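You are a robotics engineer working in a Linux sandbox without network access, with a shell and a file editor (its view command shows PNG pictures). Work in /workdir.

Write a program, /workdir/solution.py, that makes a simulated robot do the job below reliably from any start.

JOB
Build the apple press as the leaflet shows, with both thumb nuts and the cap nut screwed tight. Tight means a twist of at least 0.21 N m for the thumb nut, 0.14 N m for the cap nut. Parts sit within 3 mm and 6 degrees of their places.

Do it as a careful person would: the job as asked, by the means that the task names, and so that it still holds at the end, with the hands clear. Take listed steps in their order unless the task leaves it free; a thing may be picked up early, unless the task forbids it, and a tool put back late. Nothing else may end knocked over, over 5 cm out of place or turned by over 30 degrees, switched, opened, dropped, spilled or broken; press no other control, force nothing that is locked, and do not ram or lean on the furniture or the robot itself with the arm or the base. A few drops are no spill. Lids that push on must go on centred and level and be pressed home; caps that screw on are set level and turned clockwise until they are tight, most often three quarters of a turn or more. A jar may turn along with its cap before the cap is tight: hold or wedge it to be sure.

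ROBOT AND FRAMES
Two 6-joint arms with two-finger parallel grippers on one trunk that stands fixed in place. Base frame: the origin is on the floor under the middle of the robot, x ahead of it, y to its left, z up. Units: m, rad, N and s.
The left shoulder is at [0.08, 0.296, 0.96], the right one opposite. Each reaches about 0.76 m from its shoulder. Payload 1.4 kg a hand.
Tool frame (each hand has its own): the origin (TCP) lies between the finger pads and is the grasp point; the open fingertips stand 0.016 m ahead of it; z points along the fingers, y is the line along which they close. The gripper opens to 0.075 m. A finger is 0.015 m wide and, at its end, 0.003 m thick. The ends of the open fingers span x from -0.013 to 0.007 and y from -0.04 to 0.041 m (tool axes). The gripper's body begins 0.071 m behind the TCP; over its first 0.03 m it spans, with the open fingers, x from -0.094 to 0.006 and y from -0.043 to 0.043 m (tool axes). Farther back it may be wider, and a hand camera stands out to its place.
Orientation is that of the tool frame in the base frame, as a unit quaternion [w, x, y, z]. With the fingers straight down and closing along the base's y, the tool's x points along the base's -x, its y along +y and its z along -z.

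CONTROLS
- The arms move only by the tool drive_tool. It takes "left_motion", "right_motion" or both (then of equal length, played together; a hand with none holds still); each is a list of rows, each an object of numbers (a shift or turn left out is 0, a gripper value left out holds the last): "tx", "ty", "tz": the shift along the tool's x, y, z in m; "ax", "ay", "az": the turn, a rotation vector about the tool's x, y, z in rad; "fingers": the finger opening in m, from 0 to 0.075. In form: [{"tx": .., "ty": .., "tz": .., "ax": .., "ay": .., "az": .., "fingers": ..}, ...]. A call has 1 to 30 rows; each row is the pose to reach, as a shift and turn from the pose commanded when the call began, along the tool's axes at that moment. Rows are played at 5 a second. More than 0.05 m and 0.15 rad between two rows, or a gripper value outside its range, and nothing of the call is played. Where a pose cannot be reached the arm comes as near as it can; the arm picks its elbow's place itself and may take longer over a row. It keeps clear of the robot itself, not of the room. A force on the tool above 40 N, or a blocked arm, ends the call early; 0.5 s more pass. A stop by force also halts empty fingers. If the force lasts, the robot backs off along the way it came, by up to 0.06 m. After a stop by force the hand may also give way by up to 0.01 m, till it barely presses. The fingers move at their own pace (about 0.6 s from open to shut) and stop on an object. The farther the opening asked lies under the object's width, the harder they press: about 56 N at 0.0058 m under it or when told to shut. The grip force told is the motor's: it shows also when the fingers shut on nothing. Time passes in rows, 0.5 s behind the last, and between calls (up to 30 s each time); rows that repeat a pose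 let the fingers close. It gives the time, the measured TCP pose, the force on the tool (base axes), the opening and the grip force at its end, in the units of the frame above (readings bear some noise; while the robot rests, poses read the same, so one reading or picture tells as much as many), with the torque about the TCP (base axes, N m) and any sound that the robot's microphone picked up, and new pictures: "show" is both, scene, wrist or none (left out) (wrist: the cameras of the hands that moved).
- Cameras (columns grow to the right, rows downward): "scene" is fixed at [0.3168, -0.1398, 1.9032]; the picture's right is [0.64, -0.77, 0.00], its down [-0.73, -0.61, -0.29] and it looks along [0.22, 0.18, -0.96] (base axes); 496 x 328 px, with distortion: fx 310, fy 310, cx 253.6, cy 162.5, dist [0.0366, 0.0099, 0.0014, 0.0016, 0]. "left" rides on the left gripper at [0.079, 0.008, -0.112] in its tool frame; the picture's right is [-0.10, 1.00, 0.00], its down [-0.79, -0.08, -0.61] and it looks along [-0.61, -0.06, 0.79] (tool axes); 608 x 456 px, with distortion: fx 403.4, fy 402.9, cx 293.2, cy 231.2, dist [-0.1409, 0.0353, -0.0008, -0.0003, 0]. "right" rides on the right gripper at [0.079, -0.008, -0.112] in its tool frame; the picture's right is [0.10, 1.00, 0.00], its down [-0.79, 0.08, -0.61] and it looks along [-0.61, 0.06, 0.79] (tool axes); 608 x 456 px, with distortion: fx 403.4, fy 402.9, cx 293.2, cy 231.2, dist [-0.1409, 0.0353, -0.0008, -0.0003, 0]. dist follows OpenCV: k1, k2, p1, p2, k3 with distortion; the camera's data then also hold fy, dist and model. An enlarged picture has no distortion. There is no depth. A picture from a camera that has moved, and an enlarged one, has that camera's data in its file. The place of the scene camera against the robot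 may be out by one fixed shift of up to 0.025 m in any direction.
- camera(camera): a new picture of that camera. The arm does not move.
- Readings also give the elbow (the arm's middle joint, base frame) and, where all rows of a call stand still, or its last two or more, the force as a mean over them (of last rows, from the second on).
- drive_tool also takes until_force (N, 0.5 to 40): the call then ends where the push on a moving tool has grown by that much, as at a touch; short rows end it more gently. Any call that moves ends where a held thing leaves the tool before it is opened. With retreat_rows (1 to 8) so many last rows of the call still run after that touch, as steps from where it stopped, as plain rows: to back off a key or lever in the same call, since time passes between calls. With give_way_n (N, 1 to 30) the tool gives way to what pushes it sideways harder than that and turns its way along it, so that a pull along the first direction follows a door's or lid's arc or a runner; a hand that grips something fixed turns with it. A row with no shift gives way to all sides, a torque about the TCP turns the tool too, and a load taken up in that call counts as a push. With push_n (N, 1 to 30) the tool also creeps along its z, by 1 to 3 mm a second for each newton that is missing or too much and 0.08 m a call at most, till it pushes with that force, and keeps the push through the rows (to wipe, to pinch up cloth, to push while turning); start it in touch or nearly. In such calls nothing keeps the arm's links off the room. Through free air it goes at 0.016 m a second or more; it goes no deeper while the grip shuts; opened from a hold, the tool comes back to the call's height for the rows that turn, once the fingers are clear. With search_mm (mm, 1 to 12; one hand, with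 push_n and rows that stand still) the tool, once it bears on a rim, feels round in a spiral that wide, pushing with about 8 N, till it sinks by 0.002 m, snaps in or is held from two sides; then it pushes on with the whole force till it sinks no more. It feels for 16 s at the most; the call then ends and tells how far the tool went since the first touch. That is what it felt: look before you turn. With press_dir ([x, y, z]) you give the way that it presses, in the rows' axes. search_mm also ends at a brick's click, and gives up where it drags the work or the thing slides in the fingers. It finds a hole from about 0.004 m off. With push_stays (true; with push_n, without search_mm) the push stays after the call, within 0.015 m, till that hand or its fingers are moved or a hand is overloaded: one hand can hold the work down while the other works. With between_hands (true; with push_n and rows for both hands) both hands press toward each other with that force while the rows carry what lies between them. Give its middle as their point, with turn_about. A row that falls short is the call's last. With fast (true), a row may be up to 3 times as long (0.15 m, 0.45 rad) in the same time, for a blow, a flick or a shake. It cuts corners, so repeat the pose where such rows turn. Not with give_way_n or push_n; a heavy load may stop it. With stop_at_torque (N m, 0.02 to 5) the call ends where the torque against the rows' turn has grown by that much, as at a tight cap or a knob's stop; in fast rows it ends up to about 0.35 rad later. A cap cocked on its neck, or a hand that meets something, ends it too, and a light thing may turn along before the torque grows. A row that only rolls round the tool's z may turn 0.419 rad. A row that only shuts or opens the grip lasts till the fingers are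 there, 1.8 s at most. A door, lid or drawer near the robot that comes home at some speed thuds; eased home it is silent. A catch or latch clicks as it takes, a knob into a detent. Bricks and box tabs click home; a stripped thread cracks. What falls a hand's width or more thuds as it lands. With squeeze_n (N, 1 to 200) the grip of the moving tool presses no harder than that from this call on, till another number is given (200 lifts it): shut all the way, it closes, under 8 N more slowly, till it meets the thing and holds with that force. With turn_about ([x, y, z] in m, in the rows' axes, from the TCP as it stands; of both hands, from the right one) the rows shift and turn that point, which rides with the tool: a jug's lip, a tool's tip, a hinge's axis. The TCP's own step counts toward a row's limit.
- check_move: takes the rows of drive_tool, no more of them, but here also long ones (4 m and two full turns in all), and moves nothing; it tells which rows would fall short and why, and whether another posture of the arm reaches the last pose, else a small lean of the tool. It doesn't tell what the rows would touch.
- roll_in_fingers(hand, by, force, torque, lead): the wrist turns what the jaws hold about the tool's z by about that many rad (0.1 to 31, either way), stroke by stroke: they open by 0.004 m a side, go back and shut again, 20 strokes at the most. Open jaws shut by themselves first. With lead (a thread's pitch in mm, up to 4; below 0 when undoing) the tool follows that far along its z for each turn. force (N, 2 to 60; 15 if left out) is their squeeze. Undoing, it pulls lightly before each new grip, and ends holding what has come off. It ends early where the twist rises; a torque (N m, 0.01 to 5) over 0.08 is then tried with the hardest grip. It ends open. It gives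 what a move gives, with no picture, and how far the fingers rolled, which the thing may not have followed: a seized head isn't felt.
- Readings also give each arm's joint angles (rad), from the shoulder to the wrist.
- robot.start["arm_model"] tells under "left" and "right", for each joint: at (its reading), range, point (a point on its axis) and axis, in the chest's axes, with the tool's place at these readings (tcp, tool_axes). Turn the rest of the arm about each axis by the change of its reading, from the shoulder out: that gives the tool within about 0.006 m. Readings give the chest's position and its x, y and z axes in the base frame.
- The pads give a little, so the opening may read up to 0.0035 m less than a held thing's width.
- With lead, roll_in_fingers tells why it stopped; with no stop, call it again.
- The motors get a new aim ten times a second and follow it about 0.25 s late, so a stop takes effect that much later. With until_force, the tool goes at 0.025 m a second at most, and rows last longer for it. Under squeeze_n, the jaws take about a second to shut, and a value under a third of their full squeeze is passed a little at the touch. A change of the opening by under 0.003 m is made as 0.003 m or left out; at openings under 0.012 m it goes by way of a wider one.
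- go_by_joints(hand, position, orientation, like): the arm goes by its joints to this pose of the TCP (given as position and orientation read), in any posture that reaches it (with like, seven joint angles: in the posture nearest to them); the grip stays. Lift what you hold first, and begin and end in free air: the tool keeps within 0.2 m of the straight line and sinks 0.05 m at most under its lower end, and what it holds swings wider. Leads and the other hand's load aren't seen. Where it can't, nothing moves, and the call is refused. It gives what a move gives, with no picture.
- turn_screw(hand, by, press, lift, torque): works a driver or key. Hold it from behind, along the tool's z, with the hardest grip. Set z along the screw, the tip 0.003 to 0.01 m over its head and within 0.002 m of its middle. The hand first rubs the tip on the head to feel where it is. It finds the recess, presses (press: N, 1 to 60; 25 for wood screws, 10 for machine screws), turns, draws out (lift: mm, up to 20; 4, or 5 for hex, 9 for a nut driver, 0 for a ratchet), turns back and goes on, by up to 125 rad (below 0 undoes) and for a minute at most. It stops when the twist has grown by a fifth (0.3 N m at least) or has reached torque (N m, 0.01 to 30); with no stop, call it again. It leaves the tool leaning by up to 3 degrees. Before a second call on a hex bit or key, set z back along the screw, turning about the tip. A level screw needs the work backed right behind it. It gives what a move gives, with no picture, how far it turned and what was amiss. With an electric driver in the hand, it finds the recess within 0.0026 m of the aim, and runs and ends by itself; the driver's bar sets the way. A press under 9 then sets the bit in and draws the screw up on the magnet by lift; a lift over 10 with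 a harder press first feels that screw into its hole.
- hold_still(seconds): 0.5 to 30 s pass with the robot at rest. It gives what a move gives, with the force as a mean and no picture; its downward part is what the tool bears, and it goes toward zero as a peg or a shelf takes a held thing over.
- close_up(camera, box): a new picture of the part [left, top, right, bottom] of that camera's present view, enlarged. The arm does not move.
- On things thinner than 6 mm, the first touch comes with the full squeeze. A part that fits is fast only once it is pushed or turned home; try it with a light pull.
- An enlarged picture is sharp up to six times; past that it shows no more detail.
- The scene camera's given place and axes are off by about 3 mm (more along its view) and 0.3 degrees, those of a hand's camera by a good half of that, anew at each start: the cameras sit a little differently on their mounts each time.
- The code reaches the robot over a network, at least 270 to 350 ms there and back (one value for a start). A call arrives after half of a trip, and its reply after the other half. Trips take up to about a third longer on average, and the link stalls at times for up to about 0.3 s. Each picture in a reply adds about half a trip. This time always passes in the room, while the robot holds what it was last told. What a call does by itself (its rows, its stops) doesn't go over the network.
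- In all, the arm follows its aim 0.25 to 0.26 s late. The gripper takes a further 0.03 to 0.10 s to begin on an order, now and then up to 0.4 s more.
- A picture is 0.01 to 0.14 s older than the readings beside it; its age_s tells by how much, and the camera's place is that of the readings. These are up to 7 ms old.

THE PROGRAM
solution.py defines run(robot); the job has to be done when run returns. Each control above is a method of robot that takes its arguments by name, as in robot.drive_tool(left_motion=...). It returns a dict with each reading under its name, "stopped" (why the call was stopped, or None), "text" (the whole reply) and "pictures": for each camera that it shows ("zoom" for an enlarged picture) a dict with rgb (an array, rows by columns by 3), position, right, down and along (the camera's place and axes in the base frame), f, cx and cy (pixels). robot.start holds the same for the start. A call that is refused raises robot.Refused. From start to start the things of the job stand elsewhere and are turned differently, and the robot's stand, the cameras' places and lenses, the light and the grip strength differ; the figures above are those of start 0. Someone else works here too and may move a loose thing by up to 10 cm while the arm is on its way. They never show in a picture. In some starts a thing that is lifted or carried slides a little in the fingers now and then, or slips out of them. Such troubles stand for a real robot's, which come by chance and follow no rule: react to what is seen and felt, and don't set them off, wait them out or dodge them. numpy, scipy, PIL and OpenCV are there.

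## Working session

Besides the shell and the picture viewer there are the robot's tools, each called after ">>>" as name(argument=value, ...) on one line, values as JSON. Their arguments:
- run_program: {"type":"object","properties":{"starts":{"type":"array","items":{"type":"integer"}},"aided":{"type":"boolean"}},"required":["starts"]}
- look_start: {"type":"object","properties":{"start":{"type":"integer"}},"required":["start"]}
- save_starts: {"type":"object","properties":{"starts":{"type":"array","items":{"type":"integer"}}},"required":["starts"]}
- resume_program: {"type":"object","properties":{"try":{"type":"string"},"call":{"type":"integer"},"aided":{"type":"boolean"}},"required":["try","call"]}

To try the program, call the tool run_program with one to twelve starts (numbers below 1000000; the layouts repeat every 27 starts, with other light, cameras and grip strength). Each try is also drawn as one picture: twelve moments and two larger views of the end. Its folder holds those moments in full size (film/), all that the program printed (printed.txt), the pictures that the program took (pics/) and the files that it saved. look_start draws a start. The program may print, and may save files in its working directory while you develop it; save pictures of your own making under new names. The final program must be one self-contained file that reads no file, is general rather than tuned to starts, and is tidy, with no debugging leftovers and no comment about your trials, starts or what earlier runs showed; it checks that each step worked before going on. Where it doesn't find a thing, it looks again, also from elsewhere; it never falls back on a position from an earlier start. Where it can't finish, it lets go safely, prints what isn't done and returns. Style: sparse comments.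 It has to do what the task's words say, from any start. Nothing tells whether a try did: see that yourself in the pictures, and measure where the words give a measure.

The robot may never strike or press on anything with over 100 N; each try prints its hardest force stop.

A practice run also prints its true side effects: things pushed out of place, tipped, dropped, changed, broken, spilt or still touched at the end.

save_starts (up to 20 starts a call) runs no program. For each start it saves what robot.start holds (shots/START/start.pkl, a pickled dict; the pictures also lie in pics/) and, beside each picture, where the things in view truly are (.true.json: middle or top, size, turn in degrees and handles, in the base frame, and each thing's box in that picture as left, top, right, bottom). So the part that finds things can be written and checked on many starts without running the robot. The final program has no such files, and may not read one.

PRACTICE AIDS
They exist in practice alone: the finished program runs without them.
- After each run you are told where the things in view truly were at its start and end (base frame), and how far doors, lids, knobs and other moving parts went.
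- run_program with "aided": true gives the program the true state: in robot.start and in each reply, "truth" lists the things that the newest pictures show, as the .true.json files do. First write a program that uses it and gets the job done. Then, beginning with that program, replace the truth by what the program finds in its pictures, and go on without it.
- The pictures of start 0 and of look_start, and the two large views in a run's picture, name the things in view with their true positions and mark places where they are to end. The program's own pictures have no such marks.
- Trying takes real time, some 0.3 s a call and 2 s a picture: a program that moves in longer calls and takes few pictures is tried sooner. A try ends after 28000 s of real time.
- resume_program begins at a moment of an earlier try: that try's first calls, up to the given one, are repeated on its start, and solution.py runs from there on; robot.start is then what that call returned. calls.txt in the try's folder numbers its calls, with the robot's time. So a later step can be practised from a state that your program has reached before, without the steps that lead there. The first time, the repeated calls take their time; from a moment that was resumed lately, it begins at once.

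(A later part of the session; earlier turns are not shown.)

```bash
cd /workdir && cat src/f_arm.py src/g_see.py
```

```text
# ---------------------------------------------------------------- the arms

JOINTS = [0, 1, 3, 4, 5, 6]
STIFFNESS = np.array([80, 80, 80, 20, 10, 10.0])
FRICTION = np.array([6, 20, 12.5, 15, 10, 9.5]) * 1e-3
BACKLASH = np.array([3.8, 1.4, 0.4, 0.3, 1.2, 1.2]) * 1e-3
WANDER = np.array([0.8, 0.8, 0.8, 1.0, 1.0, 1.0]) * 1e-3
STRAIGHT_ELBOW = 0.24
OPEN = 75 * MM
HANDS = {}


def hand(opening):
    key = int(round(opening / MM))
    if key not in HANDS:
        HANDS[key] = hand_shape(key)
    return HANDS[key]


class Linkage:
    """Closed-form kinematics; links in the arm's plane are complex numbers."""

    def __init__(self, model, chest):
        q, self.range = np.array(model['at'])[JOINTS], np.array(model['range'])[JOINTS]
        if model['axis'][0][2] > 0:
            mirror, zero = np.array([-1, 1, 1, 1, -1, -1]), np.array([0, 0, 0, 0, np.pi, 0])
            q, self.range = zero + mirror * q, np.sort(zero + mirror * self.range.T, 0).T
        self.range[2, 0] = STRAIGHT_ELBOW + 0.1
        points = np.array(model['point'])[JOINTS] + chest
        self.foot, plane = points[0], turn([0, 0, -q[0]])
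        points, axis = (points - self.foot) @ plane, np.array(model['axis'])[JOINTS[4]] @ plane
        points[4] += axis * ((points[5] - points[4]) @ axis)
        c = points[:, 0] + 1j * points[:, 2]
        self.shoulder, self.links = c[1], np.diff(c[1:5]) * np.exp(1j * np.cumsum(q[1:4]))
        self.start = pose(np.array(model['tool_axes']).T, np.array(model['tcp']) + chest)
        self.tool = (self.start[:3, 3] - self.foot - plane @ (points[4] * [1, 0, 1])) @ self.start[:3, :3]

    def forward(self, q):
        """The tool's pose from the foot, and each joint's point and axis."""
        plane, pitch = turn([0, 0, -q[0]]), np.cumsum(q[1:4])
        c = np.cumsum(np.r_[0, self.shoulder, self.links * np.exp(-1j * pitch), 0])
        points = np.c_[c.real, np.zeros(6), c.imag] @ plane.T
        R = plane @ turn([0, pitch[2] - np.pi, 0]) @ turn([q[4] - np.pi / 2, 0, 0])
        axes = np.array([-UP, plane[:, 1], plane[:, 1], plane[:, 1], R[:, 0], R[:, 2]])
        R = R @ turn([0, 0, q[5]]) @ DOWN
        return pose(R, points[5] + R @ self.tool), points, axes

    def inverse(self, T):
        """Joint angles for a pose from the foot, and by how far it is out of reach."""
        wrist = T[:3, 3] - T[:3, :3] @ self.tool
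        heading = np.arctan2(wrist[1], wrist[0])
        M = turn([0, 0, -heading]) @ T[:3, :3] @ DOWN
        pitch = np.pi + np.arctan2(M[0, 2], M[2, 2])
        upper, fore, neck = self.links
        span = np.hypot(wrist[0], wrist[1]) + 1j * wrist[2] - neck * np.exp(-1j * pitch) - self.shoulder
        bend = np.arccos(np.clip((abs(span) ** 2 - abs(upper) ** 2 - abs(fore) ** 2) / (2 * abs(upper * fore)), -1, 1))
        elbow = bend + np.angle(fore / upper)
        shoulder = np.angle((upper + fore * np.exp(-1j * elbow)) / span)
        q = [-heading, shoulder, elbow, pitch - shoulder - elbow, np.arccos(np.clip(M[1, 2], -1, 1)),
             np.arctan2(M[1, 0], M[1, 1])]
        return np.array(q), max(abs(span) - abs(upper) - abs(fore), 0)


class Arm(Frame):
    """An arm's calibration, and moves that allow for its friction, play and softness."""

    def __init__(self, world, robot, side):
        start = robot.start
        self.world, self.robot, self.side, self.parent = world, robot, side, None
        self.sign = 1 if side == 'left' else -1
        self.linkage = Linkage(start['arm_model'][side], np.array(start['chest position']))
        self.offsets, self.wander = np.zeros(6), np.zeros(6)
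        self.base, self.end = pose(p=self.linkage.foot), pose()
        sd = np.r_[[0.025, 0.035, 0.035, 0.045, 0.03, 0.03], WANDER, [4 * MM] * 3, [0.01] * 3, [3 * MM] * 3, [0.02] * 3]
        self.states = world.add(self, np.diag(sd ** 2))
        picture = start['pictures'][side]
        self.mount = inv(self.linkage.start) @ camera_pose(picture)
        self.camera = Frame(world, self, self.mount, spread(1.7, 1.7, 0.25, 0.25))
        self.camera.name, self.camera.lens = side, Lens(picture)
        self.hand = Body(world, side + ' hand', hand(OPEN), self, pose(), np.zeros((6, 6)))
        self.q, self.play, self.drive = None, np.zeros(6), np.zeros(6)
        self.friction, self.bias = FRICTION.copy(), np.zeros(6)
        self.doubt = np.array([np.diag([(0.25 * f) ** 2, (0.3 * f) ** 2]) for f in FRICTION])
        self.held = None
        self.take_readings(start)
        self.command = self.q.copy()
        world.arms.append(self)

    # -- where it is

    @property
    def angles(self):
        return self.q - BACKLASH * self.play

    @property
    def T(self):
        return self.place(self.angles)

    def place(self, q):
        return self.base @ self.linkage.forward(q + self.offsets + self.wander)[0] @ self.end

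    def solve(self, T):
        """Joint angles for a true pose, and how much room they leave to the limits."""
        q, short = self.linkage.inverse(inv(self.base) @ T @ inv(self.end))
        q = q - self.offsets - self.wander
        room = min((q - self.linkage.range[:, 0]).min(), (self.linkage.range[:, 1] - q).min())
        return q, min(room, -10 * short) if short else room

    def jacobian(self):
        T, points, axes = self.linkage.forward(self.angles + self.offsets + self.wander)
        T = T @ self.end
        joints = np.c_[np.cross(axes, T[:3, 3] - points) @ T[:3, :3], axes @ T[:3, :3]].T
        J = np.zeros((6, len(self.world.P)))
        J[:, self.states] = np.c_[joints, joints, adjoint(inv(T)), np.eye(6)]
        return J

    def correct(self, dx):
        self.offsets, self.wander = self.offsets + dx[:6], self.wander + dx[6:12]
        self.base, self.end = self.base @ exp(dx[12:18]), self.end @ exp(dx[18:])

    def forget(self, share):
        """Part of the small error that the calibration cannot explain is drawn anew."""
        i, keep, P = slice(self.states.start + 6, self.states.start + 12), np.sqrt(1 - share), self.world.P
        self.wander = self.wander * keep
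        P[i] *= keep
        P[:, i] *= keep
        P[i, i] += share * np.diag(WANDER ** 2)

    def balls(self, q=None):
        """Spheres that cover the arm behind the gripper's body."""
        T, points, _ = self.linkage.forward((self.angles if q is None else q) + self.offsets)
        wrist = apply(T @ self.end, np.array([[-44, 0, -100], [-44, 0, -135], [82, 0, -118], [50, 0, -112]]) * MM)
        links = np.vstack([np.linspace(points[k], points[k + 1], 5)[1:] for k in (1, 2)])
        centres = np.vstack([wrist, links, points[4], points[4] + 0.04 * (T[:3, :3] @ [-1, 0, 0])])
        return apply(self.base, centres), np.r_[32, 32, 18, 8, [42] * 8, 38, 34] * MM

    def take_pose(self, T):
        q = self.linkage.inverse(moved(T, -self.linkage.foot))[0]
        if self.q is not None:
            self.play = np.clip(self.play + (q - self.q) / BACKLASH, -1, 1)
        self.q = q

    def take_readings(self, reply):
        self.take_pose(pose(from_quaternion(reply[self.side + '_orientation']), reply[self.side + '_position']))
        self.width = reply[self.side + '_grip_width']
        self.hand.shape = hand(self.width)

    # -- moving

    def give(self, q, force, point, torque=(0, 0, 0)):
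        """How far the joints must be led for the hand to exert a force at a point of the tool."""
        T, points, axes = self.linkage.forward(q + self.offsets)
        return (np.cross(axes, apply(T, point) - points) @ force + axes @ np.array(torque, float)) / STIFFNESS

    def follow(self, path, fingers=None, lead=None, hold=2, free=True, **options):
        """Plays joint angles row by row; lead is added to press on something."""
        last, run, commands = self.angles, np.zeros(6), []
        for k, q in enumerate(path):
            step, last = q - last, q
            self.drive = np.clip(self.drive + step / 0.0015, -1, 1)
            run = np.where(run * step < 0, 0, run) + step
            command = q + (BACKLASH + self.friction) * self.drive + self.bias
            if self.held:
                command += self.give(q, 9.81 * self.held.mass * UP, apply(self.held.rel, self.held.shape.centre))
            commands.append(command if lead is None else command + lead[k])
        travel = np.abs(np.diff([self.angles] + list(path), axis=0)).sum()
        reply = self.send(commands + commands[-1:] * hold, fingers, options)
        sure = np.abs(run) > 0.015
        self.forget(1 - np.exp(-travel / 0.5) * 0.85)
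        if free and not reply['stopped']:
            self.play = np.where(sure, self.drive, self.play)
            self.learn(sure, path[-1] - self.angles, travel)
        return reply

    def learn(self, sure, miss, travel):
        """Tracks each joint's friction and sag from how far it fell short."""
        for j in range(6):
            P, h = self.doubt[j], np.array([self.drive[j], 1.0])
            P += np.diag([0.01, 0.03]) ** 2 * FRICTION[j] ** 2 * (1 + 4 * travel)
            if sure[j] and abs(miss[j]) < 2 * FRICTION[j]:
                gain = P @ h / (h @ P @ h + (0.001 + 0.15 * FRICTION[j]) ** 2)
                self.friction[j] += gain[0] * miss[j]
                self.bias[j] += gain[1] * miss[j]
                P -= np.outer(gain, h @ P)

    def send(self, commands, fingers, options):
        rows, low, high = [], *self.linkage.range.T
        for q in commands:
            last, q = rows[-1] if rows else self.command, np.clip(q, low - 0.02, high)
            step = log(inv(self.linkage.forward(last)[0]) @ self.linkage.forward(q)[0])
            n = int(max(norm(step[:3]) / 0.047, norm(step[3:]) / 0.14)) + 1
            rows += list(np.linspace(last, q, n + 1)[1:])
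        for i in range(0, len(rows), 30):
            origin = inv(self.linkage.forward(self.command)[0])
            motion = [dict(zip(('tx', 'ty', 'tz', 'ax', 'ay', 'az'),
                               map(float, log(origin @ self.linkage.forward(q)[0])))) for q in rows[i:i + 30]]
            for row, opening in zip(motion, [] if fingers is None else np.broadcast_to(fingers, len(rows))[i:]):
                row['fingers'] = float(opening)
            reply = self.robot.drive_tool(**{self.side + '_motion': motion}, **options)
            self.command = rows[i:i + 30][-1]
            self.take_readings(reply)
            if reply['stopped']:
                self.command = self.q.copy()
                break
        return reply

    def timed(self, waypoints, speed=1.0):
        """Rows along the waypoints, with rounded corners and a soft start and stop."""
        def cost(Q):
            T = [self.linkage.forward(q)[0] for q in Q]
            steps = np.array([log(inv(A) @ B) for A, B in zip(T, T[1:])])
            return np.max([norm(steps[:, :3]) / 0.04, norm(steps[:, 3:]) / 0.12,
                           np.abs(np.diff(Q, axis=0)).max(1) / 0.15], 0) + 1e-6

        def resample(Q, at):
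            along = np.r_[0, np.cumsum(cost(Q))]
            return np.array([np.interp(at(along[-1]), along, column) for column in Q.T]).T

        def profile(length):
            n = int(np.ceil(min(length / speed + 2.5, np.sqrt(10 * length / speed) + 9 * (length > 2.5 * speed))))
            k = np.arange(n) + 0.5
            v = np.minimum(np.minimum(k, n - k) / 2.5, 1)
            return length * np.cumsum(v) / v.sum()

        Q = resample(np.array(waypoints), lambda length: np.linspace(0, length, int(2 * length) + 6))
        for _ in range(3):
            Q[1:-1] = (Q[:-2] + 2 * Q[1:-1] + Q[2:]) / 4
        return resample(Q, profile)

    def line(self, goal, speed=0.4):
        n = int(norm(goal[:3, 3] - self.T[:3, 3]) / 0.01) + 2
        solved = [self.solve(between(self.T, goal, t)) for t in np.linspace(0, 1, n)]
        if min(room for _, room in solved[1:]) < -0.02:
            raise Setback('out of reach')
        return self.timed([q for q, _ in solved], speed)

    def glide(self, goal, speed=0.4, **options):
        return self.follow(self.line(goal, speed), **options)

    def grip(self, opening, rows=4, **options):
        return self.send([self.command] * rows, opening, options)

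    # -- keeping clear

    def clearance(self, q, opening=None, ignore=(), cap=0.03, held=None):
        """The least gap between this arm, with what it holds, and everything else."""
        T, shape = self.place(q), self.hand.shape if opening is None else hand(opening)
        centres, radii = self.balls(q)
        P = [apply(T, shape.skin((7 if cap > 0.01 else 4) * MM))]
        if held is None and self.held:
            held = self.held.shape, self.held.rel
        if held:
            P.append(apply(T @ held[1], held[0].skin(9 * MM)))
        P = np.vstack(P)
        P, sizes = np.vstack([P, centres]), np.r_[np.zeros(len(P)), radii]
        gap = min(cap, (P[:, 2] - sizes).min() - self.world.floor)
        low, high = (P - sizes[:, None]).min(0), (P + sizes[:, None]).max(0)
        other = self.other
        for body in self.world.bodies + [other.hand]:
            if body is not self.held and body not in ignore:
                B = body.T
                middle = apply(B, body.shape.centre)
                extra = 0.025 if body is other.hand or body is other.held else 0
                if norm(np.clip(middle, low, high) - middle) < body.shape.radius + cap + extra:
                    near = norm(P - middle) < body.shape.radius + cap + extra + sizes
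                    gap = min(gap, body.shape.distance(apply(inv(B), P[near]), sizes[near] + extra, cap))
        centres, radii = other.balls()
        P, sizes = np.vstack([P[:-14:6], P[-14:]]), np.r_[sizes[:-14:6], sizes[-14:]]
        return min(gap, (norm(P[:, None] - centres) - sizes[:, None] - radii).min() - 0.03)

    @property
    def other(self):
        return self.world.arms[self.world.arms[0] is self]

    def raised(self, q, height, back=0.0):
        """The same hand higher up, drawn in as far as the reach demands."""
        T = self.place(q)
        inward = (self.linkage.foot - T[:3, 3]) * [1, 1, 0]
        for pull in back + np.arange(0, 0.2, 0.02):
            new, room = self.solve(moved(T, height * UP + pull * inward / norm(inward)))
            if room > 0.02:
                return new
        return q - [0, 2 * height, 0, 0, 0, 0]

    def route(self, goal, opening=None, margin=0.018):
        start = self.angles
        ends = [(self.place(q), max(self.clearance(q, opening), -0.004) - 0.003) for q in (start, goal)]
        z = np.array([T[2, 3] for T, _ in ends])

        def free(path):
            Q = np.vstack([start, path])
            Q = np.vstack([Q[1:-1], (Q[1:] + Q[:-1]) / 2])
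            for q in Q[np.random.default_rng(0).permutation(len(Q))]:
                p = self.place(q)[:3, 3]
                need = min([margin] + [gap + 0.12 * max(norm(p - T[:3, 3]) - 0.03, 0) for T, gap in ends])
                if self.clearance(q, opening, cap=margin + MM) < need:
                    return False
            return True

        plans = [[start, goal]]
        for back in (0, 0.06, 0.14):
            for extra in (0, 0.03, 0.06, 0.1, 0.15, 0.2):
                heights = z.max() + extra - z
                plans.append([start, self.raised(start, heights[0], back), self.raised(goal, heights[1], back), goal])
                if back:
                    plans.append([start, self.raised(start, heights[0])] + plans[-1][1:3]
                                 + [self.raised(goal, heights[1]), goal])
        plans.sort(key=lambda plan: np.abs(np.diff(plan, axis=0)).max(1).sum())
        for plan in plans:
            path = self.timed(plan)
            if free(path):
                return path
        raise Setback('no free way')

    def travel(self, goal, fingers=None):
        q, room = self.solve(goal)
        if room < 0:
            raise Setback('out of reach')
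        return self.follow(self.route(q, max(fingers or 0, self.width)), fingers)


# ---------------------------------------------------------------- looking

class Eyes:
    """Takes pictures and folds what they show into the estimate."""

    def __init__(self, world, robot):
        self.world, self.robot = world, robot
        picture = robot.start['pictures']['scene']
        self.scene = Frame(world, None, camera_pose(picture), spread(13, 13, 0.35, 0.35))
        self.scene.name, self.scene.lens = 'scene', Lens(picture)

    def shoot(self, camera, points=None, border=15):
        """A picture, enlarged as far as the points still fit in."""
        lens, picture = camera.lens, None
        if points is not None:
            uv = np.clip(lens.pixels(apply(inv(camera.T), np.array(points))), 0, lens.size)
            share = np.clip(((np.ptp(uv, axis=0) + 2 * border) / lens.size).max(), 0.22, 1)
            if share < 0.85:
                size = share * lens.size
                corner = np.clip((uv.min(0) + uv.max(0) - size) / 2, 1, lens.size - size - 1)
                box = [int(round(c)) for c in np.r_[corner, corner + size]]
                picture = self.robot.close_up(camera=camera.name, box=box)['pictures']['zoom']
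        picture = picture or self.robot.camera(camera=camera.name)['pictures'][camera.name]
        arm = camera.parent
        if arm:
            arm.take_pose(camera_pose(picture) @ inv(arm.mount))
            arm.forget(0.05)
        return View(picture, camera)

    def look(self, camera, bodies, points=None, border=15):
        view = self.shoot(camera, points, border)
        return [self.world.observe(view, body) for body in bodies]


def viewpoint(arm, target, distance, heading, steep, roll=0.0):
    """The tool pose from which the camera has the target in front of the fingers."""
    sight = leaning((0, 0, 0), heading, steep)[:3, 2]
    T = pose(turn(roll * sight)) @ leaning((0, 0, 0), heading, steep - 25 * DEG)
    return moved(T, target - distance * sight - apply(T, arm.mount[:3, 3]))


def go_and_see(arm, target, distance, steep, swing=0.0, roll=0.0, fingers=None):
    """Moves the camera to the free viewpoint nearest to the one asked for (angles in degrees)."""
    ahead = np.arctan2(*(target - arm.linkage.foot)[1::-1])
    choices = sorted(product((0, 0.04, -0.03, 0.08, 0.13), (0, 7, -7, 15, -15, 25, -25, 35), (0, 15, -15, 30, -30)),
                     key=lambda c: (c[0] / 0.04) ** 2 + (c[1] / 10) ** 2 + (c[2] / 15) ** 2)
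    tries = 0
    for far, lean, aside in choices:
        q, room = arm.solve(viewpoint(arm, target, distance + far, ahead + (swing + aside) * DEG,
                                      (steep + lean) * DEG, roll * DEG))
        if room > 0.15 and tries < 5 and arm.clearance(q, fingers) > 0.02:
            try:
                return arm.follow(arm.route(q, max(fingers or 0, arm.width)), fingers)
            except Setback:
                tries += 1
    raise Setback('no free viewpoint')


def corners(body):
    return apply(body.T, body.shape.corners)
```

```bash
cd /workdir && cat src/h_find.py src/i_plan.py src/j_job.py
```

```text
# ---------------------------------------------------------------- finding the parts

class Kind:
    """A sort of part: the heights and yaws by which it is sought, where it may lie, and its tint."""

    def __init__(self, name, shape, levels=(), yaws=(0,), area=None, tint=None, mass=0.0, foot=0.0):
        self.name, self.shape, self.area, self.tint, self.mass = name, shape, area, tint, mass
        self.levels, self.yaws, self.foot = np.array(levels) * MM, np.array(yaws) * DEG, foot * MM


def loaded_rack():
    s = rack_shape()
    stave = stave_shape()
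    s.lines, s.circles = list(s.lines), []
    for x, y in SLOTS:
        s.lines += list(stave.lines + [x, y, 10 * MM])
        s.hulls += [H + [x, y, 10 * MM] for H in stave.hulls]
    return s.done()


LEFT, RIGHT = (0.27, 0.87, 0.0, 0.52), (0.27, 0.85, -0.61, 0.08)
GREY, WARM, RED = (-0.4, 0.3), (0.1, 3), (0.4, 3)
STAND = Kind('stand', stand_shape(), (53.5, 61.2, 47.6), range(-135, -44, 6), (0.4, 0.78, -0.2, 0.2))
FULL_RACK = Kind('rack', loaded_rack(), (10, 104.5, 116.3), range(-135, -44, 3), LEFT, WARM)
BEAM = Kind('beam', beam_shape(), (0, 16.9), range(-180, 0, 3), LEFT, RED, 0.4, 51.7)
RING = Kind('ring', ring_shape(), (20,), range(0, 45, 5), RIGHT, GREY, 0.2)
HOOP = Kind('hoop', hoop_shape(), (0, 25.6), range(0, 45, 5), RIGHT, GREY, 0.1)
PLATE = Kind('plate', plate_shape(), (12.4, 67.2), [0], RIGHT, WARM, 0.1)
WHEEL = Kind('wheel', wheel_shape(), (6.6, 13.1), range(0, 90, 9), RIGHT, GREY, 0.15)
NUT = Kind('thumb nut', nut_shape(), (17,), [0], RIGHT, WARM, 0.04)
CAP = Kind('cap nut', cap_shape(), (5.1, 17.1, 20), [0], RIGHT, GREY, 0.04)
STAVE = Kind('stave', stave_shape(), mass=0.04, foot=10)
RACK, REST = Kind('rack', rack_shape()), Kind('rest', rest_shape())


def proposals(view, kind, area, count, mask):
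    """Likely poses on the table, found in the picture as if seen from straight above."""
    cell = (1.2 if kind.shape.radius < 0.03 else 2) * MM
    P, D = kind.shape.outline(UP * 100, 2.5 * cell)
    pad = int(norm(P[:, :2]).max() / cell) + 2
    nx, ny = int((area[1] - area[0]) / cell), int((area[3] - area[2]) / cell)
    x, y = np.meshgrid(area[0] + np.arange(-pad, nx + pad) * cell, area[2] + np.arange(-pad, ny + pad) * cell)
    score, total = np.zeros((len(kind.yaws), ny, nx), np.float32), 0
    for z in kind.levels:
        C = apply(inv(view.camera.T), np.dstack([x, y, np.full_like(x, TABLE + kind.foot + z)]))
        u, v = view.pixels(C).astype(np.float32).transpose(2, 0, 1)
        maps = edge_maps(cv2.remap(view.image, u, v, cv2.INTER_LINEAR, borderMode=cv2.BORDER_REPLICATE))
        maps *= cv2.remap(mask, u, v, cv2.INTER_NEAREST)
        i = np.flatnonzero((np.abs(P[:, 2] - z) < 0.6 * MM) & (np.abs(D[:, 2]) < 0.1))
        i = i[::len(i) // 110 + 1]
        total += len(i)
        for layer, yaw in zip(score, kind.yaws):
            cells = np.round(turned(P[i, :2], yaw) / cell).astype(int) + pad
            for (u, v), k in zip(cells, direction_bins(turned(D[i, :2], yaw + np.pi / 2))):
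                layer += maps[k, v:v + ny, u:u + nx]
    best, found = score.max(0) / total, []
    while len(found) < count and best.max() > 0.07:
        v, u = np.unravel_index(best.argmax(), best.shape)
        found.append(flat(area[0] + u * cell, area[2] + v * cell, TABLE + kind.foot, kind.yaws[score[:, v, u].argmax()]))
        note('  proposal', kind.name, round(float(best.max()), 2), found[-1][:2, 3])  # dev
        cv2.circle(best, (int(u), int(v)), int(0.012 / cell), -1e3, -1)
    return found


def warmth(match):
    """How much redder than blue a matched thing is, compared with the picture as a whole."""
    view, P = match.view, match.shape.skin(4 * MM)
    P = P[::len(P) // 400 + 1]
    C = apply(match.T, P[~match.shape.hides(P, inv(match.T)[:3, 3], -0.5 * MM)])
    around = apply(match.T, level(ngon(1.3 * norm(P[:, :2]).max() + 0.008, 40), P[:, 2].min()))
    tints = []
    for points in (C, around):
        uv = np.clip(view.pixels(points[~match.screens(points)]), 0, view.size - 1).astype(int)
        colours = np.log(view.rgb[uv[:, 1], uv[:, 0]] + 4.0)
        tints.append(np.median(colours[:, 0] - colours[:, 2]) if len(uv) else 0)
    return tints[0] - tints[1]


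class Finder:
    def __init__(self, world, eyes):
        self.world, self.eyes = world, eyes
        self.probe = Body(world, 'probe', None, None, pose(), np.zeros((6, 6)))

    def add(self, kind, parent, T, S):
        body = Body(self.world, kind.name, kind.shape, parent, T, S)
        body.kind, body.mass = kind, kind.mass
        self.world.bodies.append(body)
        return body

    def unexplained(self, view):
        """A mask of the pixels that show none of the things already known."""
        mask = np.ones(view.size[::-1], np.uint8)
        for body in self.world.bodies + [arm.hand for arm in self.world.arms]:
            T = inv(view.camera.T) @ body.T
            for C in [apply(T, H) for H in body.shape.hulls]:
                if C[:, 2].min() > 0.01:
                    cv2.fillConvexPoly(mask, cv2.convexHull(np.int32(view.pixels(C))), 0)
        return cv2.erode(mask, np.ones((5, 5)), borderValue=0)

    def spot(self, view, kind, area=None):
        """Seeks a part in a view and checks it in an enlarged picture; gives its pose and covariance."""
        probe = self.probe
        probe.name, probe.shape = kind.name + '?', kind.shape
        S = spread(4, 0.3 + 20 * kind.foot, 0.05, 3 if len(kind.yaws) > 1 else 0.01)
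        for T in proposals(view, kind, area or kind.area, 3, self.unexplained(view)):
            probe.put(None, T, S)
            match = self.world.match(view, probe)
            if match.quality < 0.52 or match.share < 0.55 or not self.stands_free(probe):
                continue
            probe.put(None, grounded(view.camera.T @ match.T, T[2, 3]), S)
            match = self.world.match(self.eyes.shoot(view.camera, corners(probe), 25), probe)
            note('  check', kind.name, f'q={match.quality:.2f} s={match.surprise:.1f} share={match.share:.2f}', match.count >= 12 and round(warmth(match), 2))  # dev
            if match.quality > 0.6 and match.surprise < 6 and (not kind.tint or kind.tint[0] < warmth(match) < kind.tint[1]):
                return grounded(view.camera.T @ match.T, T[2, 3]), S, match.view
        return None

    def stands_free(self, probe):
        P = apply(probe.T, probe.shape.skin(7 * MM))
        return all(body.shape.distance(apply(inv(body.T), P), np.zeros(len(P)), 0.01) > -3 * MM
                   and norm(body.T[:3, 3] - probe.T[:3, 3]) > 0.018
                   for body in self.world.bodies if body.kind is not REST)

    def discover(self, view, kind):
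        found = self.spot(view, kind)
        if found:
            body = self.add(kind, None, *found[:2])
            self.world.observe(found[2], body)
            return body
        return None


def grounded(T, z):
    return flat(T[0, 3], T[1, 3], z, yaw_of(T))


# ---------------------------------------------------------------- choosing grips

PAD = np.array([-1, 0, 7]) * MM
PITCHES = np.arange(10, 72, 7.5) * DEG
STANDOFF = 0.035


class Grip:
    """A way to hold a part: the pads' middle in its frame (mm), the hand's lean and the width."""

    def __init__(self, point, heading, pitch, width, spare, cost=0.0):
        self.point, self.heading, self.pitch = np.array(point) * MM, heading, pitch
        self.T = leaning(self.point, heading, pitch) @ pose(p=-PAD)
        self.width, self.opening, self.loose = width * MM, (width + 2 * spare) * MM, (width + 8) * MM
        self.cost = cost + ((pitch - 20 * DEG) / (35 * DEG)) ** 2


def wall_grips(radius, z, width):
    return [Grip((*ngon(radius, 8)[k], z), k * np.pi / 4 + side * np.pi / 2, pitch, width, 9)
            for k in range(8) for side in (-1, 1) for pitch in PITCHES]


def round_grips(z, width, spare, count=24, phase=0.0):
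    return [Grip((0, 0, z), phase + k * 2 * np.pi / count, pitch, width, spare)
            for k in range(count) for pitch in PITCHES]


def stave_grips():
    grips = []
    for k, pitch in product(range(4), PITCHES):
        ahead = np.array([np.cos(k * np.pi / 2), np.sin(k * np.pi / 2)])
        ways = ((0, 87, 14, 0), (5, 87, 14, 0.2), (0, 104, 7, 0.8)) if k % 2 else ((0, 93, 34.8, 0), (0, 101, 34.8, 0.5))
        grips += [Grip((*(shift * ahead), z), k * np.pi / 2, pitch, width, 6, cost) for shift, z, width, cost in ways]
    return grips


def strain(arm, T, rise):
    """How awkward a pose and the one above it are for the arm; infinite if out of reach."""
    q, room = arm.solve(T)
    if room > 0.08:
        room = min(room, arm.solve(moved(T, rise * UP))[1] + 0.04)
    if room < 0.08:
        return np.inf
    return 3 * max(1 - room / 0.5, 0) ** 2 + ((q[4] - np.pi / 2) / 1.1) ** 2 + (q[5] / 2.2) ** 2


def crowding(arm, T, rise, opening, body):
    """How near the open hand comes to other things at a pose and above it."""
    gap = 1.0
    for height in (0, rise / 3, rise):
        gap = min(gap, arm.clearance(arm.solve(moved(T, height * UP))[0], opening, [body], 6 * MM, held=()))
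        if gap < 0.8 * MM:
            return np.inf
    return 4 * (1 - gap / (6 * MM)) ** 2


class Task:
    """Where a part goes, in its parent's frame, and how: heights over the seat are in mm."""

    def __init__(self, arm, bodies, grips, parent, seats, entry, release=0.0, force=0.0, lift=30):
        self.arm, self.bodies, self.grips, self.parent, self.seats = arm, bodies, grips, parent, seats
        self.entry, self.release, self.force, self.lift = entry * MM, release * MM, force, lift * MM

    def frame(self):
        return self.parent.T if self.parent else pose()

    def choices(self, grip):
        return [(0.0, seat) for seat in self.seats]

    def liking(self, body):
        return 0.0

    def placings(self, grip, G):
        for cost, seat in self.choices(grip):
            T = self.frame() @ flat(z=self.release) @ seat @ G
            cost += strain(self.arm, T, self.entry - self.release + 0.015)
            if cost < np.inf:
                yield cost, seat, T

    def plan(self):
        """The best part, grip and seat, by the ease of both picking and placing."""
        arm, options, picks, places = self.arm, [], {}, {}
        for grip in self.grips:
            costs = [(strain(arm, body.T @ grip.T, max(self.lift, STANDOFF)) + self.liking(body), body)
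                     for body in self.bodies]
            costs = [c for c in costs if c[0] < np.inf]
            for i, (cost, seat, T) in enumerate(self.placings(grip, grip.T) if costs else ()):
                options += [(grip.cost + cost + pick, body, grip, seat, i, T) for pick, body in costs]
        best = np.inf, None
        for cost, body, grip, seat, i, T in sorted(options, key=lambda option: option[0]):
            if cost >= best[0]:
                break
            if (body, grip) not in picks:
                P = apply(grip.T, hand(grip.loose).skin(4 * MM))
                fits = body.shape.distance(P, np.zeros(len(P)), 2 * MM) > 0.8 * MM
                picks[body, grip] = crowding(arm, body.T @ grip.T, STANDOFF, grip.opening, body) if fits else np.inf
            cost += picks[body, grip]
            if cost < best[0]:
                if (grip, i) not in places:
                    places[grip, i] = crowding(arm, T, self.entry - self.release + 0.015, grip.loose, body)
                if cost + places[grip, i] < best[0]:
                    best = cost + places[grip, i], (body, grip, seat)
        if not best[1]:
            raise Setback(f'no grip for the {self.bodies[0].name}')
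        self.cost = best[0]
        return best[1]


class StaveTask(Task):
    def liking(self, body):
        """The far ones go first, since only the near ones can be had from the side."""
        return 25 * (0.55 - norm((body.T[:3, 3] - self.arm.linkage.foot)[:2]))


class ScrewTask(Task):
    """The hand is set down at the start of the longest stroke that it can make round the stud."""

    def __init__(self, *args, **options):
        super().__init__(*args, **options)
        self.strokes = {}

    def tool(self, grip, heading, height):
        centre = (self.frame() @ self.seats[0])[:3, 3]
        return leaning(centre + (grip.point[2] + height) * UP, heading, grip.pitch) @ pose(p=-PAD)

    def stroke(self, grip):
        if grip.pitch not in self.strokes:
            arm = self.arm
            ahead = np.arctan2(*(self.tool(grip, 0, 0)[:3, 3] - arm.linkage.foot)[1::-1])

            def free(heading):
                T = self.tool(grip, heading, 0)
                return (strain(arm, T, self.entry + 0.015) < 3.2
                        and arm.clearance(arm.solve(T)[0], grip.loose, self.bodies, 0.011, held=()) > 1.5 * MM
                        and arm.clearance(arm.solve(moved(T, 0.012 * UP))[0], grip.loose, self.bodies, 0.011, held=()) > 0.009)
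            headings = ahead + np.arange(-70, 71, 10) * DEG
            good = np.flatnonzero([free(heading) for heading in headings])
            run = max(np.split(good, np.flatnonzero(np.diff(good) > 1) + 1), key=len)
            self.strokes[grip.pitch] = headings[run[[-1, 0]]] if len(run) > 3 else None
        return self.strokes[grip.pitch]

    def choices(self, grip):
        if self.stroke(grip) is None:
            return []
        first, last = self.stroke(grip)
        seat = self.frame() @ self.seats[0]
        return [(5 / (first - last), self.seats[0] @ flat(yaw=first - grip.heading - yaw_of(seat)))]


SPOUT = np.array([0, -103, 44])


def trail(start, goal):
    """The stand's poses while its spout is drawn straight to the goal; it follows like a trailer."""
    spout, tail = apply(start, SPOUT * MM)[:2], apply(start, np.array([0, 0.13, 0]))[:2]
    length, poses = norm(spout - tail), []
    for point in np.linspace(spout, goal, int(norm(goal - spout) / 0.012) + 2):
        back = (tail - point) / norm(tail - point)
        tail = point + length * back
        poses.append(flat(*(point - SPOUT[1] * MM * back), TABLE, np.arctan2(-back[0], back[1])))
    return poses


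def remoteness(T):
    """How badly a place suits the work on the stand."""
    return (max(T[0, 3] - 0.495, 0) / 0.03) ** 2 + (T[1, 3] / 0.035) ** 2 + (wrap(yaw_of(T) + 86 * DEG) / (18 * DEG)) ** 2


def plan_haul(world, stand, ignore=()):
    """The arm, grip and path that bring the stand nearest to where both arms work well."""
    skin, best = stand.shape.skin(9 * MM), (remoteness(stand.T) - 1.0, None)
    others = [body for body in world.bodies if body is not stand and body not in ignore]
    paths = [trail(stand.T, np.array(goal)) for goal in product(np.arange(0.39, 0.52, 0.01), np.arange(-0.06, 0.065, 0.015))]
    for poses in sorted(paths, key=lambda poses: remoteness(poses[-1])):
        cost = remoteness(poses[-1])
        if cost >= best[0]:
            break
        gaps = [min(body.shape.distance(apply(inv(body.T) @ T, skin), np.zeros(len(skin)), 0.025) for body in others)
                for T in poses[::-2] + poses[:1]]
        if min(gaps) < min(0.012, gaps[-1] - MM):
            continue
        cost += 1.5 * (1 - gaps[0] / 0.025) ** 2
        for arm, pitch in product(world.arms, PITCHES[2:5]):
            grip = Grip(SPOUT, np.pi / 2, pitch, 27, 7)
            total = cost + 0.1 * grip.cost + 0.3 * max(strain(arm, T @ grip.T, STANDOFF) for T in (poses[0], poses[-1]))
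            if total < best[0] and all(arm.clearance(arm.solve(T @ grip.T)[0], grip.opening, [stand, *ignore], 0.012) > 0.01
                                       for T in poses[::-2]):
                best = total, (arm, grip, poses)
    return best[1]


# ---------------------------------------------------------------- the job

class Job:
    def __init__(self, robot):
        self.robot, self.world = robot, World()
        self.world.floor = TABLE + 0.14
        self.left, self.right = (Arm(self.world, robot, side) for side in ('left', 'right'))
        self.eyes = Eyes(self.world, robot)
        self.finder = Finder(self.world, self.eyes)

    def every(self, kind):
        return [body for body in self.world.bodies if body.kind is kind]

    def one(self, kind):
        return self.every(kind)[0]

    def find_stand(self):
        scene = self.eyes.scene
        for _ in range(3):
            self.stand = self.finder.discover(self.eyes.shoot(scene), STAND)
            if self.stand:
                return
        raise Setback('the stand is not in sight')

    def calibrate(self, arm):
        target = self.stand.T[:3, 3] + 0.08 * UP
        for distance, steep, swing, roll in ((0.4, 45, 0, 0), (0.33, 55, 25, -25), (0.33, 35, -20, 30)):
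            go_and_see(arm, target, distance, steep, arm.sign * swing, arm.sign * roll)
            self.eyes.look(arm.camera, [self.stand, arm.hand])

    def survey(self, arm, wanted, spots):
        for x, y in spots:
            missing = [kind for kind in dict.fromkeys(wanted) if len(self.every(kind)) < wanted.count(kind)]
            if not missing:
                return
            try:
                go_and_see(arm, np.array([x, y, TABLE]), 0.42, 20 + 70 * (x - 0.42))
            except Setback:
                continue
            view = self.eyes.shoot(arm.camera)
            for body in [self.stand] + self.every(RING):
                self.world.observe(view, body)
            for kind in missing:
                while len(self.every(kind)) < wanted.count(kind) and self.finder.discover(view, kind):
                    pass
        if any(len(self.every(kind)) < wanted.count(kind) for kind in wanted):
            raise Setback('a part is not in sight')

    def park(self, arm):
        arm.travel(leaning((0.27, arm.sign * 0.36, 1.0), arm.sign * 15 * DEG, 10 * DEG))

    def look_around(self):
        self.find_stand()
        if self.right.T[1, 3] > -0.2:
            self.park(self.right)
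        self.calibrate(self.left)
        self.survey(self.left, [FULL_RACK, BEAM], [(0.45, 0.26), (0.68, 0.26), (0.56, 0.36), (0.38, 0.2), (0.74, 0.12)])
        self.park(self.left)
        self.calibrate(self.right)
        self.survey(self.right, [RING, WHEEL, HOOP, PLATE, NUT, NUT, CAP],
                    [(0.66, -0.32), (0.53, -0.27), (0.41, -0.25), (0.68, -0.46), (0.45, -0.42), (0.45, -0.08),
                     (0.66, -0.18), (0.58, -0.42), (0.35, -0.3)])
        rack, beam = self.one(FULL_RACK), self.one(BEAM)
        rack.kind, rack.shape = RACK, RACK.shape
        for x, y in SLOTS:
            self.finder.add(STAVE, rack, flat(x, y, STAVE.foot), spread(0.9, 0.2, 0.4, 1))
        self.finder.add(REST, None, grounded(beam.T, TABLE), spread(2, 0.3, 0.05, 1))
        self.world.floor = TABLE
```

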